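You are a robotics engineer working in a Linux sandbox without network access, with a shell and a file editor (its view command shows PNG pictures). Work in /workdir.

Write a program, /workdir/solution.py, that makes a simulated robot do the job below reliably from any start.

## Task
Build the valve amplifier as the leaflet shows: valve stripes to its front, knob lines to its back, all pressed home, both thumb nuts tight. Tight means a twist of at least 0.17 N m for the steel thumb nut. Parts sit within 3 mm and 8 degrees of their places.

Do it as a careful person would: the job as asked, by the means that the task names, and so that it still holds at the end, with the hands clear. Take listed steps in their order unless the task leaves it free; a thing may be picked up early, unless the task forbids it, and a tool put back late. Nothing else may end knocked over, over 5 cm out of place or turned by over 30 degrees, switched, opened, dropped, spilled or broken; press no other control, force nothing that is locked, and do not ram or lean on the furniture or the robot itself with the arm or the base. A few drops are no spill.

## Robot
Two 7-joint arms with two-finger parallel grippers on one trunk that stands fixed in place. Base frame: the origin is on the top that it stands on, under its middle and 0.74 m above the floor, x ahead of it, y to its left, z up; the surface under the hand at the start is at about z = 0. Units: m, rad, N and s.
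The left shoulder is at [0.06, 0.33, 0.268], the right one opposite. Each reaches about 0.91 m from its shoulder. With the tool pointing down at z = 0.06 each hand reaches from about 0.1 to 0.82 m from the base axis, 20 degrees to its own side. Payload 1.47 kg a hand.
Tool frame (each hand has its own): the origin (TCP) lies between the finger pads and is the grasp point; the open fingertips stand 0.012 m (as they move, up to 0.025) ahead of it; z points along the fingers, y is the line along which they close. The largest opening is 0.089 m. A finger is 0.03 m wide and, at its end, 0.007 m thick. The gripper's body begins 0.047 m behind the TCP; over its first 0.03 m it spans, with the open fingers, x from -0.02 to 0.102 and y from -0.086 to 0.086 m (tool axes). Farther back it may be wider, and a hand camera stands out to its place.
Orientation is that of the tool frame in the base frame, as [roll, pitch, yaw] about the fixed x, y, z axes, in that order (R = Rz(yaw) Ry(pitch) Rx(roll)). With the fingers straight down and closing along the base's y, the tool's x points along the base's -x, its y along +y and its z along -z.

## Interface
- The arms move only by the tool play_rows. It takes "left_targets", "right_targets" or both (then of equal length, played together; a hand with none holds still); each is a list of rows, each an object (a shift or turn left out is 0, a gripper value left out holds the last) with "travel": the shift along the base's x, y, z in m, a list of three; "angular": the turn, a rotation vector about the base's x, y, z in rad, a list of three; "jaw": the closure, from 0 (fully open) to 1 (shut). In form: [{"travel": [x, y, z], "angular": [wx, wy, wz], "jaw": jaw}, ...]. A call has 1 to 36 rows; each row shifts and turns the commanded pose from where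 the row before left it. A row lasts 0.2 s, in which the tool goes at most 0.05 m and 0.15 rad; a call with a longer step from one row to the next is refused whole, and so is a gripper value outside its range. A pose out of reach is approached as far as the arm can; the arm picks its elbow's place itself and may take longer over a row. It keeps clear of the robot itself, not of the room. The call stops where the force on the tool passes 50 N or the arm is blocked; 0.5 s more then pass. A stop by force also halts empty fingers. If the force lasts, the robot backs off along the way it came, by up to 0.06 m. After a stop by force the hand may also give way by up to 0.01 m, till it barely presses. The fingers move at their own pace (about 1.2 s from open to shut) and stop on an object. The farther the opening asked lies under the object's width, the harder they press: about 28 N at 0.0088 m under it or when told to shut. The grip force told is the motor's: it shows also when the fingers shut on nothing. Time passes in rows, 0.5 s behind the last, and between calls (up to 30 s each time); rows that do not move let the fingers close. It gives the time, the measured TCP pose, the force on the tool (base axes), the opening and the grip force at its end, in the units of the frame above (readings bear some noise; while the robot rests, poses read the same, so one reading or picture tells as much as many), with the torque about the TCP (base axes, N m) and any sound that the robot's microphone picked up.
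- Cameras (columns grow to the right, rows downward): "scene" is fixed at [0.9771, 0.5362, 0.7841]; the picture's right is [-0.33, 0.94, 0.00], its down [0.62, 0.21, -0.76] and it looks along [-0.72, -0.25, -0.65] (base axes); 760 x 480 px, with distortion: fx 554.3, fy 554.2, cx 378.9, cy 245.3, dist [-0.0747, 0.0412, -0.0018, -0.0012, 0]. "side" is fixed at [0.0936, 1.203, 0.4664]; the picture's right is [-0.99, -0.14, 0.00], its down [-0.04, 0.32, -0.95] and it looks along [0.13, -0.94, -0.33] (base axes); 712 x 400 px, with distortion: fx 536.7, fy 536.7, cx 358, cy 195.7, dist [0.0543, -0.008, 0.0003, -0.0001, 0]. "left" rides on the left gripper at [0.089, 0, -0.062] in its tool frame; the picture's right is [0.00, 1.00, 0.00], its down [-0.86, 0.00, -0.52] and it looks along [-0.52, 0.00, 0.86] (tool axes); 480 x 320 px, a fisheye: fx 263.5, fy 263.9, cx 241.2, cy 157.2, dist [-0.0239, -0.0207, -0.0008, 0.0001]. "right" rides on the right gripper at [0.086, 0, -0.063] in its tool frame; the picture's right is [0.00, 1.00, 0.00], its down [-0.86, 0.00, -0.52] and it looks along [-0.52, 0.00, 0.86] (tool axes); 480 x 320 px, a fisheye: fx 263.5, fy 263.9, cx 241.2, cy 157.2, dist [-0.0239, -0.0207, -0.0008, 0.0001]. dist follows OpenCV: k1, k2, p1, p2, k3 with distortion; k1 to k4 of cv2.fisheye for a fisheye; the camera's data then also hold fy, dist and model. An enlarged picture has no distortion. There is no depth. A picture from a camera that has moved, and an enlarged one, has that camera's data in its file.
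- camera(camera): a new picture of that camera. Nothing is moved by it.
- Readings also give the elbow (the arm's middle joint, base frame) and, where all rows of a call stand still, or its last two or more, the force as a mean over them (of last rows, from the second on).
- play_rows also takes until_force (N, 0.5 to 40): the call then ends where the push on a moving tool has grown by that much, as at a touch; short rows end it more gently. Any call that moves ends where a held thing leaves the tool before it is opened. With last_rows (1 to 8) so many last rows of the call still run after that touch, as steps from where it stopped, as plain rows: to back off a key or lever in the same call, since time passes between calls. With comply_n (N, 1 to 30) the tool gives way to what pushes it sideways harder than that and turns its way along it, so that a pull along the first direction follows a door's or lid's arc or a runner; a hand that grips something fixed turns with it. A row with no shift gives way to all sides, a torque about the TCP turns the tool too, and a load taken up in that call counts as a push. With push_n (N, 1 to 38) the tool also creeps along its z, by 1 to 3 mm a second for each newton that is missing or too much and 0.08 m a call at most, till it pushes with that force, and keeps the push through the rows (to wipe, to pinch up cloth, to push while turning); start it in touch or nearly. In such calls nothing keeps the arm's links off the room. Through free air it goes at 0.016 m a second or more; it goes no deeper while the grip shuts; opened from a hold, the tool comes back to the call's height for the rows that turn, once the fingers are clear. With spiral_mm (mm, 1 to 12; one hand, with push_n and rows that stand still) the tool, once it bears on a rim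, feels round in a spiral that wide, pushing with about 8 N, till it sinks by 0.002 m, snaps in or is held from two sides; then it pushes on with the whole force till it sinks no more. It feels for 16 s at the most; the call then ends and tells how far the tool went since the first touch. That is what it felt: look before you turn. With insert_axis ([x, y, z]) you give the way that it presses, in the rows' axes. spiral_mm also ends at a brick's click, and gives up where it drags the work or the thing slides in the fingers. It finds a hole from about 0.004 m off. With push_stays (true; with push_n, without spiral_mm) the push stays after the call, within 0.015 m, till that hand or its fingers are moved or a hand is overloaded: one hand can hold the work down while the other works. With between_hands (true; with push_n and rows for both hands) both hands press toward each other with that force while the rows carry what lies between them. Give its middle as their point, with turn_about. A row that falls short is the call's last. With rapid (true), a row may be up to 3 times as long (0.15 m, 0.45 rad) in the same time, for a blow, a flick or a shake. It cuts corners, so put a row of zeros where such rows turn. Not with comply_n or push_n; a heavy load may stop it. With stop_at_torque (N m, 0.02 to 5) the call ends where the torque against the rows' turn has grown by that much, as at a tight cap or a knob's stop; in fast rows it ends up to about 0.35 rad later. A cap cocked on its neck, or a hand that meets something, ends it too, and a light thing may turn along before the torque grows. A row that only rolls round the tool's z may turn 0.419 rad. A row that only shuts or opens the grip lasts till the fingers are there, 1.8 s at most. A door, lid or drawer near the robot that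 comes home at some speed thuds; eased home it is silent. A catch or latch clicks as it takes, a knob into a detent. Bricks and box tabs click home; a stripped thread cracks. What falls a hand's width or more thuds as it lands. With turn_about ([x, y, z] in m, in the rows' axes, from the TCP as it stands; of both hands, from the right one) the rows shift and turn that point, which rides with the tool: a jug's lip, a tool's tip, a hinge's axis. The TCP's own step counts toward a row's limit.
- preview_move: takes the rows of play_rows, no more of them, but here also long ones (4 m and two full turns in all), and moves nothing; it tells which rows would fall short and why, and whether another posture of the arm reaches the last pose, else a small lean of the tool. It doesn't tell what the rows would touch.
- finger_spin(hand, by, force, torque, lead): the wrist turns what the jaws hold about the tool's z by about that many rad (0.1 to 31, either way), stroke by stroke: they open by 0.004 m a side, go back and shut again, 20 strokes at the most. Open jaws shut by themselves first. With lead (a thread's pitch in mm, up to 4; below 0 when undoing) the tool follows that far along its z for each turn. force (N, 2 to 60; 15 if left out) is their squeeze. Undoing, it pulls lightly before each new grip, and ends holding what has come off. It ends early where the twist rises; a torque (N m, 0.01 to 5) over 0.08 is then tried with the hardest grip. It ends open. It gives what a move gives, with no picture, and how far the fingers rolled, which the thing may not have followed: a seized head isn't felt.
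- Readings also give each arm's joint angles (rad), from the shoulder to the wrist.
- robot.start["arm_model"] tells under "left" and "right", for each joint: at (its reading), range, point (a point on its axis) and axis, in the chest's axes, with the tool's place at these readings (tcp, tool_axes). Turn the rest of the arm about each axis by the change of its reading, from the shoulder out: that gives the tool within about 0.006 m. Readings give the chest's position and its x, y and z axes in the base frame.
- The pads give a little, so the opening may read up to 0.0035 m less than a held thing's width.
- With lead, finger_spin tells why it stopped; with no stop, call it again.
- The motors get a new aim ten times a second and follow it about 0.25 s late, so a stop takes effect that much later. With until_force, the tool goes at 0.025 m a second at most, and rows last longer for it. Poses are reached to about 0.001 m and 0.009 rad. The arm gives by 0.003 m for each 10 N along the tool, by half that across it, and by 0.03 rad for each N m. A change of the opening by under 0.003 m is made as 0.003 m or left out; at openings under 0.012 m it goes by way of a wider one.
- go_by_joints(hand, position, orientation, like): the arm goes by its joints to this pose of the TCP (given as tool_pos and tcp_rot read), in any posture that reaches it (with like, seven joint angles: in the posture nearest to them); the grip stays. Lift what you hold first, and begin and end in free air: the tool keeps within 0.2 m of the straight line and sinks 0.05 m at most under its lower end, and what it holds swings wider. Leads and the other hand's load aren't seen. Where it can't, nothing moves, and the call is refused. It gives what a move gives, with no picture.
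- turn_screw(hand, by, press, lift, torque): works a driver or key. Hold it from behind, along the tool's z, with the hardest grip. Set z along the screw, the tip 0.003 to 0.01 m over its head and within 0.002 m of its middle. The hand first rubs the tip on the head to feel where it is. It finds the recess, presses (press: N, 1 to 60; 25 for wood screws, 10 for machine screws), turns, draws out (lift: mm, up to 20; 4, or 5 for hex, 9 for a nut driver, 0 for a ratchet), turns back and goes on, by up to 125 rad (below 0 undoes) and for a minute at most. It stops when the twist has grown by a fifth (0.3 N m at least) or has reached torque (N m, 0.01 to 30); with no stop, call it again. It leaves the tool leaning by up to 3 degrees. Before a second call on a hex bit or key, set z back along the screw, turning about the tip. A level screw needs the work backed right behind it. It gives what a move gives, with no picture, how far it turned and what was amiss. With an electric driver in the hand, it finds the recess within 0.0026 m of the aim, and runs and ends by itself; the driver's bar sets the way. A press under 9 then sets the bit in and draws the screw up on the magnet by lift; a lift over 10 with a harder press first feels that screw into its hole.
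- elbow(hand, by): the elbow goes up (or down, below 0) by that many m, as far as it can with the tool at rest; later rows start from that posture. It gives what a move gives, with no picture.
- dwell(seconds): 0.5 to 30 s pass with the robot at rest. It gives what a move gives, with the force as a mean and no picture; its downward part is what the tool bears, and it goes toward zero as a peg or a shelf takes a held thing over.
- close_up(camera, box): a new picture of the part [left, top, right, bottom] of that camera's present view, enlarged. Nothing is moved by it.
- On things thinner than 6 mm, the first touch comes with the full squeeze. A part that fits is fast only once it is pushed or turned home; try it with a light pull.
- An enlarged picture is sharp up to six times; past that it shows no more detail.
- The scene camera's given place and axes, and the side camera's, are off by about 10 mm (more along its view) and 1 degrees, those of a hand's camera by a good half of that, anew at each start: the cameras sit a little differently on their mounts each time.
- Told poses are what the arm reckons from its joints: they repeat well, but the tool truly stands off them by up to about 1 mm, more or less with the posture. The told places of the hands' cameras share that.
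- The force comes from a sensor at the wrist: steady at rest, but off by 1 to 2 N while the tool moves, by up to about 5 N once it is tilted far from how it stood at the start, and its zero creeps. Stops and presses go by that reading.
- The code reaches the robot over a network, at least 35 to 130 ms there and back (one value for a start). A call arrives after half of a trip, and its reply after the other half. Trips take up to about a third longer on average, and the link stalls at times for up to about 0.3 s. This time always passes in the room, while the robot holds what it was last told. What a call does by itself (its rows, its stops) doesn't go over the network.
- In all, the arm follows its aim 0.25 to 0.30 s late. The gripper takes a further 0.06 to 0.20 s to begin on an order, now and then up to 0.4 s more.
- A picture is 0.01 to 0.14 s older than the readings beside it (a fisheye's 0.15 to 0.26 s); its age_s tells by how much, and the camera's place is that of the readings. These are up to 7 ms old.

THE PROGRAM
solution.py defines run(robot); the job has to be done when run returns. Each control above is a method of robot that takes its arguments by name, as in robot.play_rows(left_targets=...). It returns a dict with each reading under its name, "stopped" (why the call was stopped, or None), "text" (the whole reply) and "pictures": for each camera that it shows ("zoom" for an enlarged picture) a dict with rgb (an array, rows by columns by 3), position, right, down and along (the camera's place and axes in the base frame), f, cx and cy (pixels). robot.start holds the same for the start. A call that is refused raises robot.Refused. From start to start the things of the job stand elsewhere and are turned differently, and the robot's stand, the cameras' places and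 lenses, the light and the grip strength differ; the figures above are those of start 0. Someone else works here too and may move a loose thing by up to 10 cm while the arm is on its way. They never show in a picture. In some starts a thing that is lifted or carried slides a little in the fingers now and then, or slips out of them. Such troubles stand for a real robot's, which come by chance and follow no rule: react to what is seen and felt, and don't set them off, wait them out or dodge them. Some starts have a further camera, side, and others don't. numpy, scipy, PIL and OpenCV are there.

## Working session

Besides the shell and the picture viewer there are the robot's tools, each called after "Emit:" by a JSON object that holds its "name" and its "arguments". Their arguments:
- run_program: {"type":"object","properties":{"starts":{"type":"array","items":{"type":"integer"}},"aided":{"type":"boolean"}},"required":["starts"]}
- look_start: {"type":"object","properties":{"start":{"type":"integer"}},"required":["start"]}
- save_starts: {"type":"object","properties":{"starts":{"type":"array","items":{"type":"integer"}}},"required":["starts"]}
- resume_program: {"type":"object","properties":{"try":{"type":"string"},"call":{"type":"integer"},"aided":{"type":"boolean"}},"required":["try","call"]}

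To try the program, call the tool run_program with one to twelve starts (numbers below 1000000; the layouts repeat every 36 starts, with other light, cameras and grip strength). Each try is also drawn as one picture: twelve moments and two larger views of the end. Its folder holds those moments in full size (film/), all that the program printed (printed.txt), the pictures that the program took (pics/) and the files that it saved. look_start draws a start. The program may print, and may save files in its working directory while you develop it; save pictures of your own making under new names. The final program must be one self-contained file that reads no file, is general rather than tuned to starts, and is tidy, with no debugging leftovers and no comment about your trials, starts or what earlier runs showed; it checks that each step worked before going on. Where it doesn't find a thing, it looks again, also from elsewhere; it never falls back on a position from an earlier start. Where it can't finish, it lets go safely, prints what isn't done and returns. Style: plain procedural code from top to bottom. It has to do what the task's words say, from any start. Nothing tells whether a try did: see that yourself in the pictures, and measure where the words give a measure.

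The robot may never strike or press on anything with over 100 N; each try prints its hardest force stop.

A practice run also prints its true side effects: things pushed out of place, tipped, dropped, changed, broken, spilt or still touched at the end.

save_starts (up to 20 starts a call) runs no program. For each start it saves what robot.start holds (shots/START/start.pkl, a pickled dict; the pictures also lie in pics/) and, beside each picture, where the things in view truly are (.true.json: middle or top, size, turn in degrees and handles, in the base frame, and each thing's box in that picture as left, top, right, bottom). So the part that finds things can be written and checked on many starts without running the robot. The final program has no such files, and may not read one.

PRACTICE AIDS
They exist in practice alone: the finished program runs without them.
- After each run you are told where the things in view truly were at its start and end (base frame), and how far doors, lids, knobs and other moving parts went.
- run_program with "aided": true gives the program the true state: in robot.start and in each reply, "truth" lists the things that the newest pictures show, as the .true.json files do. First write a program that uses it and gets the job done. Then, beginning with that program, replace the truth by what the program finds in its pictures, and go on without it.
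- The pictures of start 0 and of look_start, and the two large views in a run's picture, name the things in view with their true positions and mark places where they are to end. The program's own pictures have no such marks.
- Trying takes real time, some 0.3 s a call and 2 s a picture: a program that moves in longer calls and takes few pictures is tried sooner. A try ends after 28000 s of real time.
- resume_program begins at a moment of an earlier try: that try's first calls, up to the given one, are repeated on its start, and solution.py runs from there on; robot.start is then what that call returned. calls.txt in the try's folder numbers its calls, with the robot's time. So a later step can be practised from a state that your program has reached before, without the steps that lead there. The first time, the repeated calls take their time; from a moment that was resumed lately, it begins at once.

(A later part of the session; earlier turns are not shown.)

View /workdir/v/a.png

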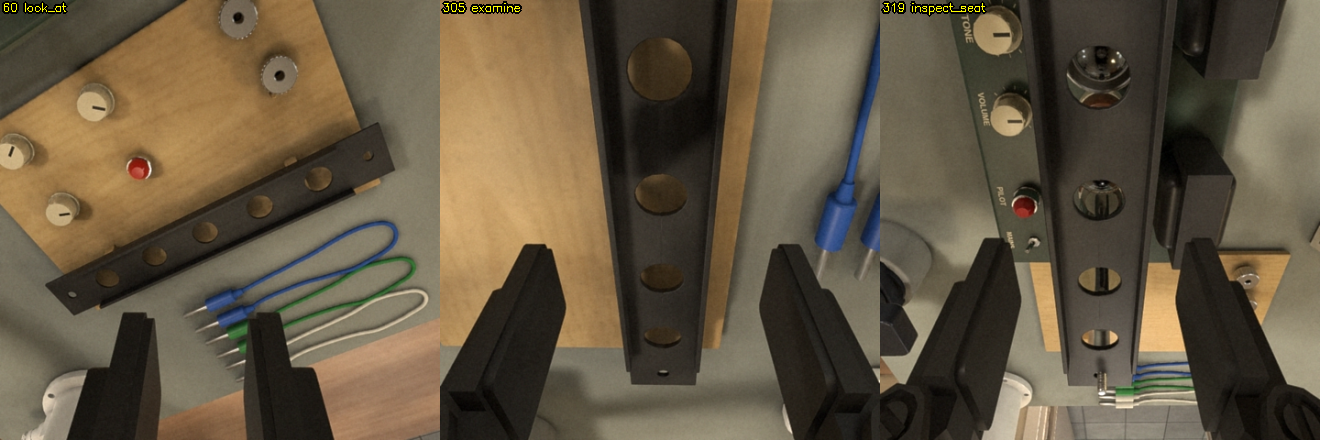

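Emit:
{"name": "run_program", "arguments": {"starts": [299,300,301,302,305,306,308,309,310,311,313,315]}}

```text
start 299: the program ran to its end; ended at 957 s after 380 calls; force stops 0; side effects: none; picture: runs/035_start299/film.png
truly, at the start (base frame, m): amplifier chassis middle [0.262, 0.217, 0.085], turned -96.0 degrees; valve shield middle [0.625, 0.473, 0.033], turned 176.0 degrees; valve shield middle [0.422, 0.525, 0.042], turned 139.0 degrees; valve guard middle [0.318, -0.158, 0.031], turned 2.0 degrees; short valve middle [0.21, 0.461, 0.047], turned -65.0 degrees; short valve middle [0.286, 0.55, 0.047], turned -120.0 degrees; tall valve middle [0.211, 0.551, 0.055], turned -80.0 degrees; tall valve middle [0.356, 0.505, 0.055], turned -105.0 degrees; fat valve middle [0.285, 0.46, 0.058], turned -55.0 degrees; cream knob middle [0.215, -0.037, 0.018], turned -59.0 degrees; cream knob middle [0.215, -0.087, 0.018], turned -108.0 degrees; cream knob middle [0.293, -0.023, 0.018], turned -128.0 degrees; red lamp cap middle [0.295, -0.083, 0.018], turned -88.0 degrees; steel thumb nut middle [0.413, -0.019, 0.018], turned -88.0 degrees; steel thumb nut middle [0.415, -0.079, 0.018], turned -88.0 degrees; yellow synth plug middle [0.27, 0.726, 0.007], turned -90.0 degrees
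truly, at the end (base frame, m): amplifier chassis middle [0.262, 0.217, 0.085], turned -96.0 degrees; valve shield middle [0.268, 0.269, 0.085], turned 145.0 degrees; valve shield middle [0.272, 0.32, 0.085], turned 87.0 degrees; valve guard middle [0.262, 0.217, 0.161], turned 85.0 degrees; short valve middle [0.272, 0.321, 0.09], turned -96.0 degrees; short valve middle [0.267, 0.269, 0.09], turned -94.0 degrees; tall valve middle [0.257, 0.165, 0.098], turned -97.0 degrees; tall valve middle [0.262, 0.217, 0.098], turned -97.0 degrees; fat valve middle [0.251, 0.114, 0.101], turned -96.0 degrees; cream knob middle [0.205, 0.275, 0.064], turned -96.0 degrees; cream knob middle [0.2, 0.222, 0.064], turned -93.0 degrees; cream knob middle [0.211, 0.328, 0.064], turned -95.0 degrees; red lamp cap middle [0.192, 0.146, 0.065], turned -79.0 degrees; steel thumb nut middle [0.276, 0.361, 0.166], turned -69.0 degrees; steel thumb nut middle [0.247, 0.073, 0.166], turned -108.0 degrees; yellow synth plug middle [0.27, 0.726, 0.007], turned -90.0 degrees
The amplifier is built.

start 300: the program ran to its end; ended at 957 s after 369 calls; force stops 0; side effects: none; picture: runs/035_start300/film.png
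truly, at the start (base frame, m): amplifier chassis middle [0.284, 0.18, 0.085], turned -96.0 degrees; valve shield middle [0.515, 0.542, 0.033], turned 157.0 degrees; valve shield middle [0.528, 0.454, 0.033], turned 82.0 degrees; valve guard middle [0.316, -0.174, 0.031], turned 1.0 degrees; short valve middle [0.214, 0.446, 0.047], turned -65.0 degrees; short valve middle [0.289, 0.535, 0.047], turned -120.0 degrees; tall valve middle [0.214, 0.536, 0.055], turned -80.0 degrees; tall valve middle [0.359, 0.489, 0.055], turned -105.0 degrees; fat valve middle [0.289, 0.445, 0.058], turned -55.0 degrees; cream knob middle [0.215, -0.04, 0.018], turned -59.0 degrees; cream knob middle [0.216, -0.1, 0.018], turned -109.0 degrees; cream knob middle [0.295, -0.039, 0.018], turned -129.0 degrees; red lamp cap middle [0.296, -0.099, 0.018], turned -89.0 degrees; steel thumb nut middle [0.415, -0.038, 0.018], turned -89.0 degrees; steel thumb nut middle [0.433, -0.093, 0.018], turned 18.0 degrees; knob board middle [0.316, -0.114, 0.013], turned -89.0 degrees
truly, at the end (base frame, m): amplifier chassis middle [0.284, 0.18, 0.085], turned -96.0 degrees; valve shield middle [0.289, 0.23, 0.085], turned 106.0 degrees; valve shield middle [0.294, 0.283, 0.085], turned 62.0 degrees; valve guard middle [0.286, 0.179, 0.161], turned 84.0 degrees; short valve middle [0.294, 0.283, 0.09], turned -96.0 degrees; short valve middle [0.289, 0.232, 0.09], turned -96.0 degrees; tall valve middle [0.279, 0.128, 0.098], turned -97.0 degrees; tall valve middle [0.284, 0.18, 0.098], turned -97.0 degrees; fat valve middle [0.274, 0.076, 0.101], turned -95.0 degrees; cream knob middle [0.228, 0.238, 0.064], turned -95.0 degrees; cream knob middle [0.223, 0.185, 0.064], turned -96.0 degrees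; cream knob middle [0.233, 0.29, 0.064], turned -96.0 degrees; red lamp cap middle [0.215, 0.108, 0.064], turned -80.0 degrees; steel thumb nut middle [0.298, 0.324, 0.166], turned -73.0 degrees; steel thumb nut middle [0.27, 0.036, 0.166], turned -15.0 degrees; yellow synth plug middle [0.27, 0.726, 0.007], turned -90.0 degrees
The amplifier is built.

start 301: the program ran to its end; ended at 955 s after 371 calls; force stops 0; side effects: none; picture: runs/035_start301/film.png
truly, at the start (base frame, m): amplifier chassis middle [0.276, 0.207, 0.085], turned -88.0 degrees; valve shield middle [0.601, 0.514, 0.033], turned 91.0 degrees; valve shield middle [0.427, 0.273, 0.033], turned 126.0 degrees; valve guard middle [0.309, -0.167, 0.031], turned -2.0 degrees; short valve middle [0.215, 0.455, 0.047], turned -65.0 degrees; short valve middle [0.29, 0.545, 0.047], turned -120.0 degrees; tall valve middle [0.215, 0.545, 0.055], turned -80.0 degrees; tall valve middle [0.36, 0.5, 0.055], turned -105.0 degrees; fat valve middle [0.29, 0.455, 0.058], turned -55.0 degrees; cream knob middle [0.214, -0.029, 0.018], turned -62.0 degrees; cream knob middle [0.212, -0.089, 0.018], turned -112.0 degrees; cream knob middle [0.294, -0.032, 0.018], turned -132.0 degrees; red lamp cap middle [0.292, -0.091, 0.018], turned -92.0 degrees; steel thumb nut middle [0.428, -0.048, 0.018], turned -154.0 degrees; steel thumb nut middle [0.412, -0.096, 0.018], turned -92.0 degrees; yellow synth plug middle [0.27, 0.726, 0.007], turned -90.0 degrees
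truly, at the end (base frame, m): amplifier chassis middle [0.276, 0.207, 0.085], turned -88.0 degrees; valve shield middle [0.274, 0.26, 0.085], turned 51.0 degrees; valve shield middle [0.272, 0.312, 0.085], turned 86.0 degrees; valve guard middle [0.276, 0.207, 0.161], turned 93.0 degrees; short valve middle [0.272, 0.311, 0.09], turned -87.0 degrees; short valve middle [0.274, 0.259, 0.09], turned -87.0 degrees; tall valve middle [0.278, 0.155, 0.098], turned -89.0 degrees; tall valve middle [0.276, 0.207, 0.098], turned -88.0 degrees; fat valve middle [0.28, 0.103, 0.101], turned -88.0 degrees; cream knob middle [0.212, 0.257, 0.064], turned -87.0 degrees; cream knob middle [0.214, 0.204, 0.064], turned -86.0 degrees; cream knob middle [0.21, 0.31, 0.064], turned -88.0 degrees; red lamp cap middle [0.217, 0.127, 0.064], turned -82.0 degrees; steel thumb nut middle [0.27, 0.352, 0.166], turned -91.0 degrees; steel thumb nut middle [0.282, 0.062, 0.166], turned -117.0 degrees; yellow synth plug middle [0.27, 0.726, 0.007], turned -90.0 degrees
The amplifier is built.

start 302: the program ran to its end; ended at 974 s after 374 calls; force stops 0; side effects: none; picture: runs/035_start302/film.png
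truly, at the start (base frame, m): amplifier chassis middle [0.286, 0.189, 0.085], turned -94.0 degrees; valve shield middle [0.511, 0.532, 0.033], turned 105.0 degrees; valve shield middle [0.372, 0.592, 0.042], turned -72.0 degrees; valve guard middle [0.32, -0.165, 0.031], turned 0.0 degrees; short valve middle [0.215, 0.455, 0.047], turned -65.0 degrees; short valve middle [0.29, 0.545, 0.047], turned -120.0 degrees; tall valve middle [0.215, 0.545, 0.055], turned -80.0 degrees; tall valve middle [0.36, 0.5, 0.055], turned -105.0 degrees; fat valve middle [0.29, 0.455, 0.058], turned -55.0 degrees; cream knob middle [0.207, -0.037, 0.018], turned -92.0 degrees; cream knob middle [0.22, -0.09, 0.018], turned -110.0 degrees; cream knob middle [0.3, -0.03, 0.018], turned -130.0 degrees; red lamp cap middle [0.3, -0.09, 0.018], turned -90.0 degrees; steel thumb nut middle [0.439, -0.025, 0.018], turned 53.0 degrees; steel thumb nut middle [0.42, -0.09, 0.018], turned -90.0 degrees; knob board middle [0.32, -0.105, 0.013], turned -90.0 degrees
truly, at the end (base frame, m): amplifier chassis middle [0.286, 0.189, 0.085], turned -94.0 degrees; valve shield middle [0.295, 0.293, 0.085], turned 75.0 degrees; valve shield middle [0.289, 0.24, 0.085], turned -132.0 degrees; valve guard middle [0.287, 0.188, 0.161], turned 85.0 degrees; short valve middle [0.294, 0.292, 0.09], turned -95.0 degrees; short valve middle [0.29, 0.241, 0.09], turned -94.0 degrees; tall valve middle [0.282, 0.137, 0.098], turned -95.0 degrees; tall valve middle [0.286, 0.189, 0.098], turned -95.0 degrees; fat valve middle [0.278, 0.085, 0.101], turned -94.0 degrees; cream knob middle [0.228, 0.245, 0.064], turned -94.0 degrees; cream knob middle [0.224, 0.193, 0.064], turned -94.0 degrees; cream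 knob middle [0.232, 0.298, 0.064], turned -95.0 degrees; red lamp cap middle [0.218, 0.116, 0.064], turned -80.0 degrees; steel thumb nut middle [0.297, 0.333, 0.166], turned 73.0 degrees; steel thumb nut middle [0.275, 0.044, 0.166], turned -111.0 degrees; purple synth plug middle [0.27, 0.772, 0.007], turned -90.0 degrees
The amplifier is built.

start 305: the program ran to its end; ended at 1172 s after 574 calls; force stops 1, the hardest at 60 N; side effects: none; picture: runs/035_start305/film.png
truly, at the start (base frame, m): amplifier chassis middle [0.273, 0.192, 0.085], turned -102.0 degrees; valve shield middle [0.407, 0.641, 0.022], turned 177.0 degrees; valve shield middle [0.456, 0.48, 0.042], turned -110.0 degrees; valve guard middle [0.32, -0.165, 0.031], turned 0.0 degrees; short valve middle [0.212, 0.45, 0.047], turned -64.0 degrees; short valve middle [0.286, 0.541, 0.047], turned -119.0 degrees; tall valve middle [0.211, 0.54, 0.055], turned -79.0 degrees; tall valve middle [0.357, 0.497, 0.055], turned -104.0 degrees; fat valve middle [0.287, 0.451, 0.058], turned -54.0 degrees; cream knob middle [0.22, -0.03, 0.018], turned -60.0 degrees; cream knob middle [0.232, -0.102, 0.018], turned 173.0 degrees; cream knob middle [0.3, -0.03, 0.018], turned -130.0 degrees; red lamp cap middle [0.3, -0.09, 0.018], turned -90.0 degrees; steel thumb nut middle [0.42, -0.03, 0.018], turned -90.0 degrees; steel thumb nut middle [0.42, -0.09, 0.018], turned -90.0 degrees; knob board middle [0.32, -0.105, 0.013], turned -90.0 degrees
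truly, at the end (base frame, m): amplifier chassis middle [0.273, 0.191, 0.085], turned -102.0 degrees; valve shield middle [0.285, 0.241, 0.085], turned 116.0 degrees; valve shield middle [0.295, 0.293, 0.085], turned -140.0 degrees; valve guard middle [0.32, -0.165, 0.031], turned 0.0 degrees; short valve middle [0.295, 0.293, 0.09], turned -102.0 degrees; short valve middle [0.284, 0.242, 0.09], turned -101.0 degrees; tall valve middle [0.262, 0.14, 0.098], turned -104.0 degrees; tall valve middle [0.273, 0.191, 0.098], turned -103.0 degrees; fat valve middle [0.304, -0.087, 0.027], turned 170.0 degrees; cream knob middle [0.234, 0.307, 0.064], turned -102.0 degrees; cream knob middle [0.212, 0.203, 0.064], turned -102.0 degrees; cream knob middle [0.223, 0.255, 0.064], turned -103.0 degrees; red lamp cap middle [0.196, 0.128, 0.064], turned -96.0 degrees; steel thumb nut middle [0.42, -0.03, 0.018], turned -90.0 degrees; steel thumb nut middle [0.42, -0.09, 0.018], turned -90.0 degrees; yellow synth plug middle [0.27, 0.726, 0.007], turned -90.0 degrees
GAIN knob: the knob is not where it was
Setback: the left hand could not rise: stopped in row 5 (left hand): the held thing left the tool; the commanded pose is now the measured one
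second shield: the part has left the fingers
fat valve: the left hand could not go on: stopped in row 4 (left hand): the force on the tool passed its limit at 60 N (the readings are from after the stop); the commanded pose is now the measured one
fat valve: the fat has swung in the fingers
fat valve: the fat is not where it was
fat valve: the fat does not show between the fingers
fat valve: the fat does not show between the fingers
fat valve: the fat does not show between the fingers
fat valve: the fat does not show between the fingers
fat valve: the fat does not show between the fingers
fat valve: the fat does not show between the fingers
fat valve: the fat is not where it was
Stopped: the fat valve would not go on
Not done: fat valve, valve guard, left thumb nut, right thumb nut

start 306: the program ran to its end; ended at 988 s after 373 calls; force stops 0; side effects: none; picture: runs/035_start306/film.png
truly, at the start (base frame, m): amplifier chassis middle [0.282, 0.21, 0.085], turned -90.0 degrees; valve shield middle [0.506, 0.63, 0.033], turned -150.0 degrees; valve shield middle [0.437, 0.31, 0.033], turned -123.0 degrees; valve guard middle [0.315, -0.163, 0.031], turned 2.0 degrees; short valve middle [0.215, 0.455, 0.047], turned -65.0 degrees; short valve middle [0.29, 0.545, 0.047], turned -120.0 degrees; tall valve middle [0.215, 0.545, 0.055], turned -80.0 degrees; tall valve middle [0.36, 0.5, 0.055], turned -105.0 degrees; fat valve middle [0.29, 0.455, 0.058], turned -55.0 degrees; cream knob middle [0.211, -0.032, 0.018], turned -58.0 degrees; cream knob middle [0.23, -0.079, 0.018], turned 91.0 degrees; cream knob middle [0.291, -0.029, 0.018], turned -128.0 degrees; red lamp cap middle [0.293, -0.089, 0.018], turned -88.0 degrees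; steel thumb nut middle [0.411, -0.025, 0.018], turned -88.0 degrees; steel thumb nut middle [0.413, -0.085, 0.018], turned -88.0 degrees; valve board middle [0.32, 0.5, 0.011], turned -90.0 degrees
truly, at the end (base frame, m): amplifier chassis middle [0.282, 0.21, 0.085], turned -90.0 degrees; valve shield middle [0.282, 0.261, 0.085], turned 160.0 degrees; valve shield middle [0.281, 0.314, 0.085], turned -174.0 degrees; valve guard middle [0.283, 0.208, 0.161], turned 90.0 degrees; short valve middle [0.282, 0.314, 0.09], turned -90.0 degrees; short valve middle [0.282, 0.262, 0.09], turned -89.0 degrees; tall valve middle [0.282, 0.158, 0.098], turned -91.0 degrees; tall valve middle [0.282, 0.21, 0.098], turned -92.0 degrees; fat valve middle [0.282, 0.106, 0.101], turned -91.0 degrees; cream knob middle [0.22, 0.262, 0.064], turned -88.0 degrees; cream knob middle [0.22, 0.209, 0.064], turned -90.0 degrees; cream knob middle [0.22, 0.315, 0.064], turned -91.0 degrees; red lamp cap middle [0.22, 0.132, 0.064], turned -77.0 degrees; steel thumb nut middle [0.283, 0.355, 0.166], turned -63.0 degrees; steel thumb nut middle [0.281, 0.065, 0.166], turned -108.0 degrees; yellow synth plug middle [0.27, 0.726, 0.007], turned -90.0 degrees
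The amplifier is built.

start 308: the program ran to its end; ended at 962 s after 369 calls; force stops 0; side effects: none; picture: runs/035_start308/film.png
truly, at the start (base frame, m): amplifier chassis middle [0.276, 0.209, 0.085], turned -83.0 degrees; valve shield middle [0.365, 0.432, 0.042], turned 130.0 degrees; valve shield middle [0.456, 0.313, 0.033], turned -10.0 degrees; valve guard middle [0.316, -0.165, 0.031], turned 0.0 degrees; short valve middle [0.21, 0.448, 0.047], turned -63.0 degrees; short valve middle [0.282, 0.541, 0.047], turned -118.0 degrees; tall valve middle [0.207, 0.538, 0.055], turned -78.0 degrees; tall valve middle [0.354, 0.498, 0.055], turned -103.0 degrees; fat valve middle [0.285, 0.451, 0.058], turned -53.0 degrees; cream knob middle [0.215, -0.031, 0.018], turned -60.0 degrees; cream knob middle [0.234, -0.087, 0.018], turned 62.0 degrees; cream knob middle [0.295, -0.03, 0.018], turned -130.0 degrees; red lamp cap middle [0.295, -0.09, 0.018], turned -90.0 degrees; steel thumb nut middle [0.414, -0.029, 0.018], turned -90.0 degrees; steel thumb nut middle [0.4, -0.098, 0.018], turned 85.0 degrees; knob board middle [0.315, -0.105, 0.013], turned -90.0 degrees
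truly, at the end (base frame, m): amplifier chassis middle [0.276, 0.209, 0.085], turned -83.0 degrees; valve shield middle [0.27, 0.261, 0.085], turned 90.0 degrees; valve shield middle [0.262, 0.312, 0.085], turned -10.0 degrees; valve guard middle [0.277, 0.21, 0.161], turned 97.0 degrees; short valve middle [0.264, 0.312, 0.09], turned -82.0 degrees; short valve middle [0.27, 0.26, 0.09], turned -83.0 degrees; tall valve middle [0.282, 0.157, 0.098], turned -82.0 degrees; tall valve middle [0.276, 0.209, 0.098], turned -83.0 degrees; fat valve middle [0.288, 0.105, 0.101], turned -83.0 degrees; cream knob middle [0.208, 0.253, 0.064], turned -82.0 degrees; cream knob middle [0.214, 0.2, 0.064], turned -83.0 degrees; cream knob middle [0.202, 0.306, 0.064], turned -84.0 degrees; red lamp cap middle [0.223, 0.124, 0.064], turned -80.0 degrees; steel thumb nut middle [0.259, 0.353, 0.166], turned -63.0 degrees; steel thumb nut middle [0.293, 0.065, 0.166], turned 62.0 degrees; yellow synth plug middle [0.27, 0.726, 0.007], turned -90.0 degrees
The amplifier is built.

start 309: the program ran to its end; ended at 1412 s after 549 calls; force stops 0; side effects: none; picture: runs/035_start309/film.png
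truly, at the start (base frame, m): amplifier chassis middle [0.285, 0.194, 0.085], turned -101.0 degrees; valve shield middle [0.513, 0.613, 0.019], turned -59.0 degrees; valve shield middle [0.363, 0.667, 0.023], turned 2.0 degrees; valve guard middle [0.32, -0.165, 0.031], turned 0.0 degrees; short valve middle [0.215, 0.455, 0.047], turned -65.0 degrees; short valve middle [0.29, 0.545, 0.047], turned -120.0 degrees; tall valve middle [0.215, 0.545, 0.055], turned -80.0 degrees; tall valve middle [0.36, 0.5, 0.055], turned -105.0 degrees; fat valve middle [0.29, 0.455, 0.058], turned -55.0 degrees; cream knob middle [0.22, -0.03, 0.018], turned -60.0 degrees; cream knob middle [0.22, -0.09, 0.018], turned -110.0 degrees; cream knob middle [0.3, -0.03, 0.018], turned -130.0 degrees; red lamp cap middle [0.3, -0.09, 0.018], turned -90.0 degrees; steel thumb nut middle [0.42, -0.03, 0.018], turned -90.0 degrees; steel thumb nut middle [0.42, -0.09, 0.018], turned -90.0 degrees; amplifier leaflet middle [0.597, 0.182, 0.133], turned -88.0 degrees
truly, at the end (base frame, m): amplifier chassis middle [0.285, 0.194, 0.085], turned -101.0 degrees; valve shield middle [0.296, 0.244, 0.085], turned 86.0 degrees; valve shield middle [0.305, 0.296, 0.085], turned 45.0 degrees; valve guard middle [0.285, 0.194, 0.161], turned 79.0 degrees; short valve middle [0.305, 0.296, 0.09], turned -101.0 degrees; short valve middle [0.295, 0.245, 0.09], turned -101.0 degrees; tall valve middle [0.275, 0.143, 0.098], turned -102.0 degrees; tall valve middle [0.285, 0.194, 0.098], turned -101.0 degrees; fat valve middle [0.264, 0.092, 0.101], turned -104.0 degrees; cream knob middle [0.234, 0.257, 0.064], turned -101.0 degrees; cream knob middle [0.224, 0.205, 0.064], turned -100.0 degrees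; cream knob middle [0.245, 0.309, 0.064], turned -101.0 degrees; red lamp cap middle [0.209, 0.129, 0.064], turned -83.0 degrees; steel thumb nut middle [0.313, 0.336, 0.166], turned -61.0 degrees; steel thumb nut middle [0.256, 0.052, 0.166], turned -122.0 degrees; yellow synth plug middle [0.27, 0.727, 0.007], turned -90.0 degrees
Setback: the left hand could not rise: stopped in row 5 (left hand): the held thing left the tool; the commanded pose is now the measured one
first shield: the part has left the fingers
The amplifier is built.

start 310: the program ran to its end; ended at 1813 s after 782 calls; force stops 0; side effects: none; picture: runs/035_start310/film.png
truly, at the start (base frame, m): amplifier chassis middle [0.301, 0.193, 0.085], turned -103.0 degrees; valve shield middle [0.525, 0.537, 0.033], turned -120.0 degrees; valve shield middle [0.376, 0.415, 0.042], turned 16.0 degrees; valve guard middle [0.32, -0.165, 0.031], turned 0.0 degrees; short valve middle [0.215, 0.455, 0.047], turned -65.0 degrees; short valve middle [0.29, 0.545, 0.047], turned -120.0 degrees; tall valve middle [0.215, 0.545, 0.055], turned -80.0 degrees; tall valve middle [0.36, 0.5, 0.055], turned -105.0 degrees; fat valve middle [0.29, 0.455, 0.058], turned -55.0 degrees; cream knob middle [0.22, -0.03, 0.018], turned -60.0 degrees; cream knob middle [0.22, -0.09, 0.018], turned -110.0 degrees; cream knob middle [0.3, -0.03, 0.018], turned -130.0 degrees; red lamp cap middle [0.3, -0.09, 0.018], turned -90.0 degrees; steel thumb nut middle [0.41, -0.048, 0.018], turned 174.0 degrees; steel thumb nut middle [0.42, -0.09, 0.018], turned -90.0 degrees; amplifier leaflet middle [0.607, 0.205, 0.133], turned -91.0 degrees
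truly, at the end (base frame, m): amplifier chassis middle [0.301, 0.193, 0.085], turned -103.0 degrees; valve shield middle [0.311, 0.244, 0.085], turned -160.0 degrees; valve shield middle [0.324, 0.294, 0.085], turned -4.0 degrees; valve guard middle [0.301, 0.193, 0.161], turned 76.0 degrees; short valve middle [0.325, 0.294, 0.09], turned -103.0 degrees; short valve middle [0.313, 0.244, 0.09], turned -104.0 degrees; tall valve middle [0.289, 0.142, 0.098], turned -105.0 degrees; tall valve middle [0.301, 0.193, 0.098], turned -104.0 degrees; fat valve middle [0.277, 0.092, 0.101], turned -103.0 degrees; cream knob middle [0.252, 0.258, 0.064], turned -103.0 degrees; cream knob middle [0.24, 0.206, 0.064], turned -102.0 degrees; cream knob middle [0.265, 0.31, 0.064], turned -103.0 degrees; red lamp cap middle [0.222, 0.132, 0.064], turned -80.0 degrees; steel thumb nut middle [0.334, 0.334, 0.166], turned -160.0 degrees; steel thumb nut middle [0.267, 0.052, 0.166], turned 11.0 degrees; yellow synth plug middle [0.27, 0.726, 0.007], turned -90.0 degrees
right thumb nut: the left hand could not go on: stopped in row 7 (left hand): the held thing left the tool; the commanded pose is now the measured one
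right thumb nut: the nut is not where it was
right thumb nut: no nut is to be found
right thumb nut: the hand cannot get round the nut as it lies
right thumb nut: the hand cannot get round the nut as it lies
right thumb nut: the nut does not lie still
The amplifier is built.

start 311: the program ran to its end; ended at 964 s after 372 calls; force stops 0; side effects: none; picture: runs/035_start311/film.png
truly, at the start (base frame, m): amplifier chassis middle [0.289, 0.211, 0.085], turned -83.0 degrees; valve shield middle [0.547, 0.56, 0.033], turned -103.0 degrees; valve shield middle [0.566, 0.467, 0.033], turned -67.0 degrees; valve guard middle [0.32, -0.165, 0.031], turned 0.0 degrees; short valve middle [0.215, 0.455, 0.047], turned -65.0 degrees; short valve middle [0.29, 0.545, 0.047], turned -120.0 degrees; tall valve middle [0.215, 0.545, 0.055], turned -80.0 degrees; tall valve middle [0.36, 0.5, 0.055], turned -105.0 degrees; fat valve middle [0.29, 0.455, 0.058], turned -55.0 degrees; cream knob middle [0.22, -0.03, 0.018], turned -60.0 degrees; cream knob middle [0.22, -0.09, 0.018], turned -110.0 degrees; cream knob middle [0.3, -0.03, 0.018], turned -130.0 degrees; red lamp cap middle [0.3, -0.09, 0.018], turned -90.0 degrees; steel thumb nut middle [0.42, -0.03, 0.018], turned -90.0 degrees; steel thumb nut middle [0.404, -0.099, 0.018], turned 140.0 degrees; amplifier leaflet middle [0.58, 0.2, 0.133], turned -90.0 degrees
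truly, at the end (base frame, m): amplifier chassis middle [0.289, 0.211, 0.085], turned -83.0 degrees; valve shield middle [0.283, 0.262, 0.085], turned -143.0 degrees; valve shield middle [0.277, 0.315, 0.085], turned 153.0 degrees; valve guard middle [0.29, 0.211, 0.161], turned 96.0 degrees; short valve middle [0.278, 0.314, 0.09], turned -84.0 degrees; short valve middle [0.284, 0.262, 0.09], turned -82.0 degrees; tall valve middle [0.295, 0.159, 0.098], turned -85.0 degrees; tall valve middle [0.289, 0.211, 0.098], turned -85.0 degrees; fat valve middle [0.301, 0.107, 0.101], turned -85.0 degrees; cream knob middle [0.222, 0.255, 0.064], turned -83.0 degrees; cream knob middle [0.228, 0.203, 0.064], turned -83.0 degrees; cream knob middle [0.216, 0.308, 0.064], turned -84.0 degrees; red lamp cap middle [0.237, 0.126, 0.064], turned -79.0 degrees; steel thumb nut middle [0.273, 0.355, 0.166], turned -63.0 degrees; steel thumb nut middle [0.306, 0.067, 0.166], turned 118.0 degrees; yellow synth lead middle [0.386, 0.714, 0.002]
The amplifier is built.

start 313: the program ran to its end; ended at 963 s after 376 calls; force stops 0; side effects: none; picture: runs/035_start313/film.png
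truly, at the start (base frame, m): amplifier chassis middle [0.285, 0.205, 0.085], turned -84.0 degrees; valve shield middle [0.586, 0.507, 0.033], turned 102.0 degrees; valve shield middle [0.465, 0.467, 0.042], turned -178.0 degrees; valve guard middle [0.315, -0.161, 0.031], turned 0.0 degrees; short valve middle [0.213, 0.462, 0.047], turned -64.0 degrees; short valve middle [0.287, 0.553, 0.047], turned -119.0 degrees; tall valve middle [0.212, 0.552, 0.055], turned -79.0 degrees; tall valve middle [0.358, 0.509, 0.055], turned -104.0 degrees; fat valve middle [0.288, 0.463, 0.058], turned -54.0 degrees; cream knob middle [0.2, -0.039, 0.018], turned 18.0 degrees; cream knob middle [0.207, -0.101, 0.018], turned 33.0 degrees; cream knob middle [0.295, -0.026, 0.018], turned -130.0 degrees; red lamp cap middle [0.295, -0.086, 0.018], turned -90.0 degrees; steel thumb nut middle [0.415, -0.025, 0.018], turned -90.0 degrees; steel thumb nut middle [0.415, -0.085, 0.018], turned -90.0 degrees; amplifier leaflet middle [0.598, 0.215, 0.133], turned -86.0 degrees
truly, at the end (base frame, m): amplifier chassis middle [0.285, 0.205, 0.085], turned -84.0 degrees; valve shield middle [0.28, 0.258, 0.085], turned 62.0 degrees; valve shield middle [0.274, 0.309, 0.085], turned 162.0 degrees; valve guard middle [0.285, 0.204, 0.161], turned 96.0 degrees; short valve middle [0.274, 0.308, 0.09], turned -84.0 degrees; short valve middle [0.28, 0.256, 0.09], turned -83.0 degrees; tall valve middle [0.291, 0.153, 0.098], turned -84.0 degrees; tall valve middle [0.285, 0.205, 0.098], turned -85.0 degrees; fat valve middle [0.296, 0.101, 0.101], turned -84.0 degrees; cream knob middle [0.218, 0.25, 0.064], turned -83.0 degrees; cream knob middle [0.224, 0.197, 0.064], turned -84.0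 degrees; cream knob middle [0.212, 0.303, 0.064], turned -84.0 degrees; red lamp cap middle [0.232, 0.121, 0.064], turned -82.0 degrees; steel thumb nut middle [0.27, 0.349, 0.166], turned -63.0 degrees; steel thumb nut middle [0.3, 0.06, 0.166], turned -115.0 degrees; yellow synth plug middle [0.27, 0.726, 0.007], turned -90.0 degrees
The amplifier is built.

start 315: the program ran to its end; ended at 943 s after 367 calls; force stops 0; side effects: none; picture: runs/035_start315/film.png
truly, at the start (base frame, m): amplifier chassis middle [0.262, 0.22, 0.085], turned -90.0 degrees; valve shield middle [0.446, 0.32, 0.033], turned 60.0 degrees; valve shield middle [0.57, 0.481, 0.033], turned -174.0 degrees; valve guard middle [0.32, -0.165, 0.031], turned 0.0 degrees; short valve middle [0.211, 0.469, 0.047], turned -66.0 degrees; short valve middle [0.287, 0.558, 0.047], turned -121.0 degrees; tall valve middle [0.212, 0.559, 0.055], turned -81.0 degrees; tall valve middle [0.357, 0.512, 0.055], turned -106.0 degrees; fat valve middle [0.286, 0.468, 0.058], turned -56.0 degrees; cream knob middle [0.22, -0.03, 0.018], turned -60.0 degrees; cream knob middle [0.22, -0.09, 0.018], turned -110.0 degrees; cream knob middle [0.3, -0.03, 0.018], turned -130.0 degrees; red lamp cap middle [0.3, -0.09, 0.018], turned -90.0 degrees; steel thumb nut middle [0.406, -0.015, 0.018], turned -55.0 degrees; steel thumb nut middle [0.42, -0.09, 0.018], turned -90.0 degrees; amplifier leaflet middle [0.596, 0.18, 0.133], turned -92.0 degrees
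truly, at the end (base frame, m): amplifier chassis middle [0.262, 0.22, 0.085], turned -90.0 degrees; valve shield middle [0.263, 0.323, 0.085], turned 60.0 degrees; valve shield middle [0.262, 0.272, 0.085], turned 157.0 degrees; valve guard middle [0.263, 0.22, 0.161], turned 90.0 degrees; short valve middle [0.263, 0.324, 0.09], turned -91.0 degrees; short valve middle [0.262, 0.272, 0.09], turned -90.0 degrees; tall valve middle [0.262, 0.168, 0.098], turned -92.0 degrees; tall valve middle [0.262, 0.22, 0.098], turned -91.0 degrees; fat valve middle [0.262, 0.116, 0.101], turned -90.0 degrees; cream knob middle [0.201, 0.325, 0.064], turned -91.0 degrees; cream knob middle [0.2, 0.219, 0.064], turned -91.0 degrees; cream knob middle [0.2, 0.272, 0.064], turned -90.0 degrees; red lamp cap middle [0.2, 0.142, 0.064], turned -80.0 degrees; steel thumb nut middle [0.263, 0.365, 0.166], turned -29.0 degrees; steel thumb nut middle [0.262, 0.075, 0.166], turned -106.0 degrees; yellow synth plug middle [0.27, 0.726, 0.007], turned -90.0 degrees
The amplifier is built.
```

```bash
cd /workdir; cmp solution.py old/final_034.py && echo same; ls runs/035_start305 | head; cat runs/035_start305/printed.txt | tail -40; wc -l runs/035_start305/calls.txt; wc -l solution.py src/*.py
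```

```text
same
calls.txt
film
film.png
pics
printed.txt
solution.py
GAIN knob: the knob is not where it was
Setback: the left hand could not rise: stopped in row 5 (left hand): the held thing left the tool; the commanded pose is now the measured one
second shield: the part has left the fingers
fat valve: the left hand could not go on: stopped in row 4 (left hand): the force on the tool passed its limit at 60 N (the readings are from after the stop); the commanded pose is now the measured one
fat valve: the fat has swung in the fingers
fat valve: the fat is not where it was
fat valve: the fat does not show between the fingers
fat valve: the fat does not show between the fingers
fat valve: the fat does not show between the fingers
fat valve: the fat does not show between the fingers
fat valve: the fat does not show between the fingers
fat valve: the fat does not show between the fingers
fat valve: the fat is not where it was
Stopped: the fat valve would not go on
Not done: fat valve, valve guard, left thumb nut, right thumb nut
574 runs/035_start305/calls.txt
  2211 solution.py
   638 src/a_core.py
   159 src/aided.py
   343 src/b_vision.py
   127 src/c_shapes.py
   379 src/d_find.py
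    73 src/dev.py
    52 src/drops.py
   724 src/e_work.py
     4 src/firstknobs.py
    58 src/models.py
     1 src/nospin.py
    42 src/probe1.py
  4811 total
```

View /workdir/runs/035_start305/film.png

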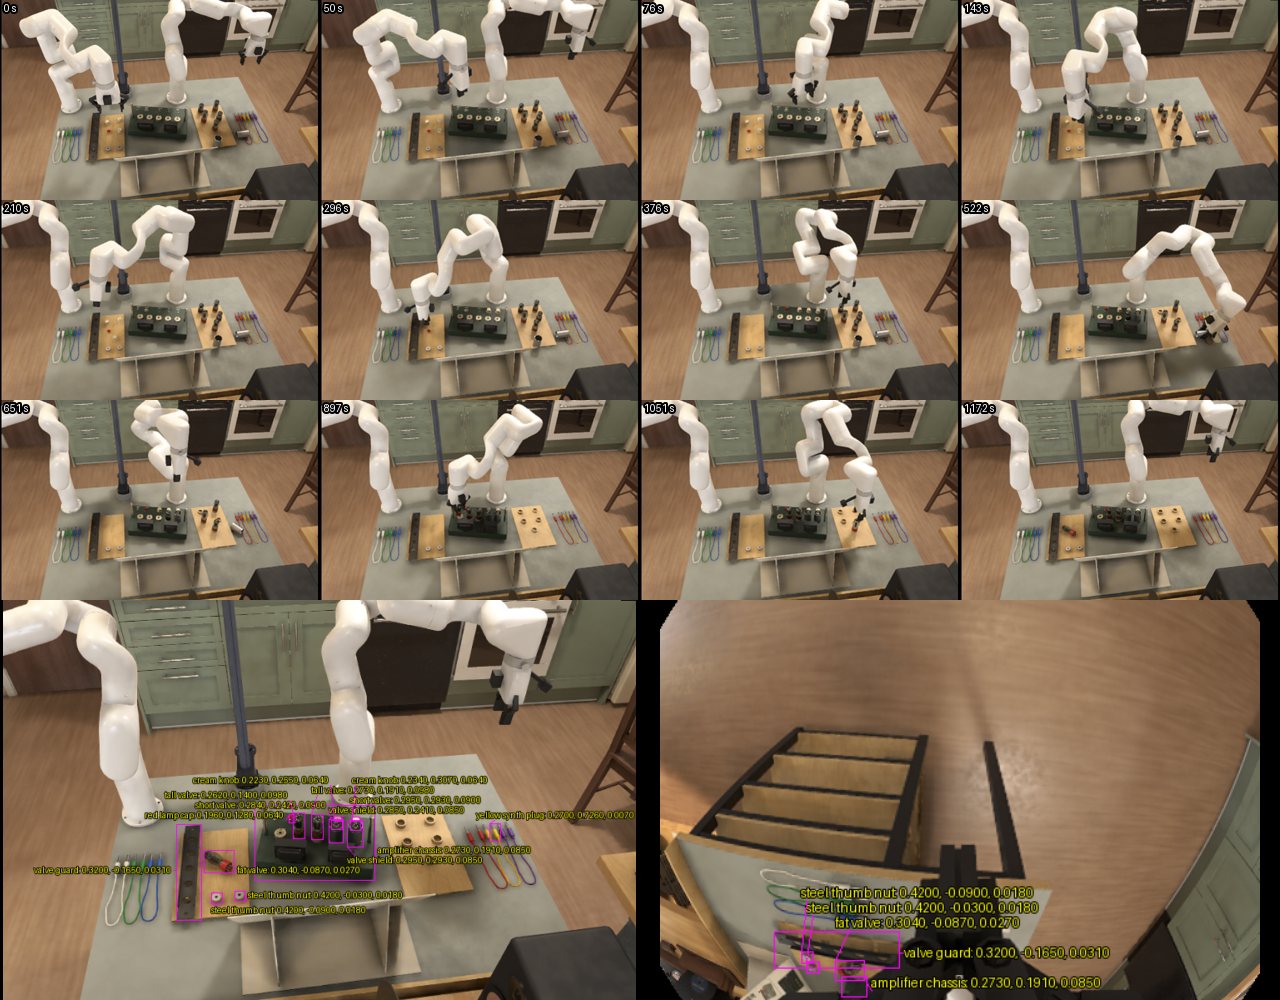

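```bash
cd /workdir; sed -n 395,574p runs/035_start305/calls.txt | cut -c1-220
```

```text
395 769.5 s close_up
396 769.7 s close_up
397 771.4 s play_rows
398 779.0 s play_rows
399 780.0 s play_rows
400 781.4 s play_rows
401 782.4 s play_rows
402 782.4 s close_up
403 786.2 s play_rows
404 786.3 s close_up
405 789.6 s play_rows
406 793.4 s play_rows
407 794.8 s play_rows
408 795.8 s play_rows
409 796.7 s play_rows
410 801.4 s play_rows
411 801.5 s close_up
412 801.7 s close_up
413 803.5 s play_rows
414 806.4 s play_rows
415 808.5 s play_rows
416 808.5 s close_up
417 810.9 s play_rows
418 812.4 s play_rows
419 813.8 s play_rows
420 814.8 s play_rows
421 814.8 s close_up
422 815.0 s close_up
423 818.4 s play_rows
424 818.5 s close_up
425 822.5 s play_rows
426 826.2 s play_rows
427 827.6 s play_rows
428 828.6 s play_rows
429 829.6 s play_rows
430 834.3 s play_rows
431 834.3 s close_up
432 834.6 s close_up
433 836.2 s play_rows
434 839.1 s play_rows
435 839.2 s close_up
436 840.5 s play_rows
437 842.7 s play_rows
438 844.3 s play_rows
439 845.7 s play_rows
440 846.6 s play_rows
441 846.7 s close_up
442 846.9 s close_up
443 850.9 s play_rows
444 851.0 s close_up
445 859.1 s play_rows
446 859.2 s close_up
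447 861.1 s play_rows
448 865.3 s play_rows
449 866.7 s play_rows
450 867.6 s play_rows
451 868.6 s play_rows
452 873.5 s play_rows
453 873.5 s close_up
454 873.8 s close_up
455 875.6 s play_rows
456 877.4 s play_rows
457 877.5 s close_up
458 879.3 s play_rows
459 896.5 s play_rows
460 898.3 s play_rows
461 911.0 s play_rows
462 911.1 s close_up
463 913.0 s play_rows
464 913.1 s close_up
465 913.3 s close_up
466 915.2 s play_rows
467 916.5 s play_rows
468 917.8 s play_rows
469 919.0 s play_rows
470 926.7 s play_rows
471 929.3 s go_by_joints
472 931.9 s play_rows
473 932.0 s close_up
474 932.1 s close_up
475 933.9 s play_rows
476 935.0 s play_rows
477 939.1 s play_rows
478 942.8 s go_by_joints
479 945.6 s play_rows
480 950.0 s play_rows
481 951.1 s play_rows
482 952.9 s play_rows
483 962.9 s play_rows
484 963.0 s close_up
485 967.2 s play_rows
486 968.2 s play_rows
487 969.2 s play_rows
488 972.4 s go_by_joints
489 973.6 s play_rows
490 973.6 s camera
491 973.7 s close_up
492 973.7 s close_up
493 983.7 s play_rows
494 983.8 s close_up
495 996.8 s go_by_joints
496 999.4 s play_rows
497 999.4 s close_up
498 1002.1 s close_up
499 1004.1 s play_rows
500 1005.2 s go_by_joints
501 1007.4 s play_rows
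502 1007.5 s close_up
503 1016.4 s play_rows
504 1017.4 s go_by_joints
505 1020.0 s play_rows
506 1024.0 s play_rows
507 1025.9 s play_rows
508 1027.1 s play_rows
509 1028.1 s play_rows
510 1030.3 s play_rows
511 1033.6 s go_by_joints
512 1036.2 s play_rows
513 1036.2 s close_up
514 1036.3 s close_up
515 1038.8 s play_rows
516 1042.2 s play_rows
517 1043.3 s play_rows
518 1044.9 s play_rows
519 1046.7 s play_rows
520 1048.4 s go_by_joints
521 1050.6 s play_rows
522 1050.7 s close_up
523 1056.8 s play_rows
524 1056.8 s close_up
525 1059.3 s play_rows
526 1063.3 s play_rows
527 1064.7 s play_rows
528 1065.7 s play_rows
529 1066.6 s play_rows
530 1072.1 s play_rows
531 1072.2 s close_up
532 1072.4 s close_up
533 1074.1 s play_rows
534 1075.9 s play_rows
535 1076.0 s close_up
536 1077.5 s play_rows
537 1078.7 s play_rows
538 1080.4 s play_rows
539 1080.5 s close_up
540 1082.0 s play_rows
541 1083.8 s play_rows
542 1085.5 s play_rows
543 1085.6 s close_up
544 1085.8 s close_up
545 1087.5 s play_rows
546 1089.3 s play_rows
547 1089.3 s close_up
548 1090.8 s play_rows
549 1091.8 s play_rows
550 1104.1 s play_rows
551 1104.1 s close_up
552 1104.3 s close_up
553 1105.8 s play_rows
554 1107.0 s play_rows
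555 1115.7 s play_rows
556 1115.7 s close_up
557 1115.9 s close_up
558 1117.4 s play_rows
559 1118.6 s play_rows
560 1127.2 s play_rows
561 1127.2 s close_up
562 1127.4 s close_up
563 1128.9 s play_rows
564 1130.1 s play_rows
565 1154.4 s play_rows
566 1158.7 s play_rows
567 1159.8 s play_rows
568 1161.6 s play_rows
569 1163.2 s play_rows
570 1163.3 s close_up
571 1166.5 s play_rows
572 1167.4 s play_rows
573 1168.4 s play_rows
574 1171.6 s go_by_joints
```

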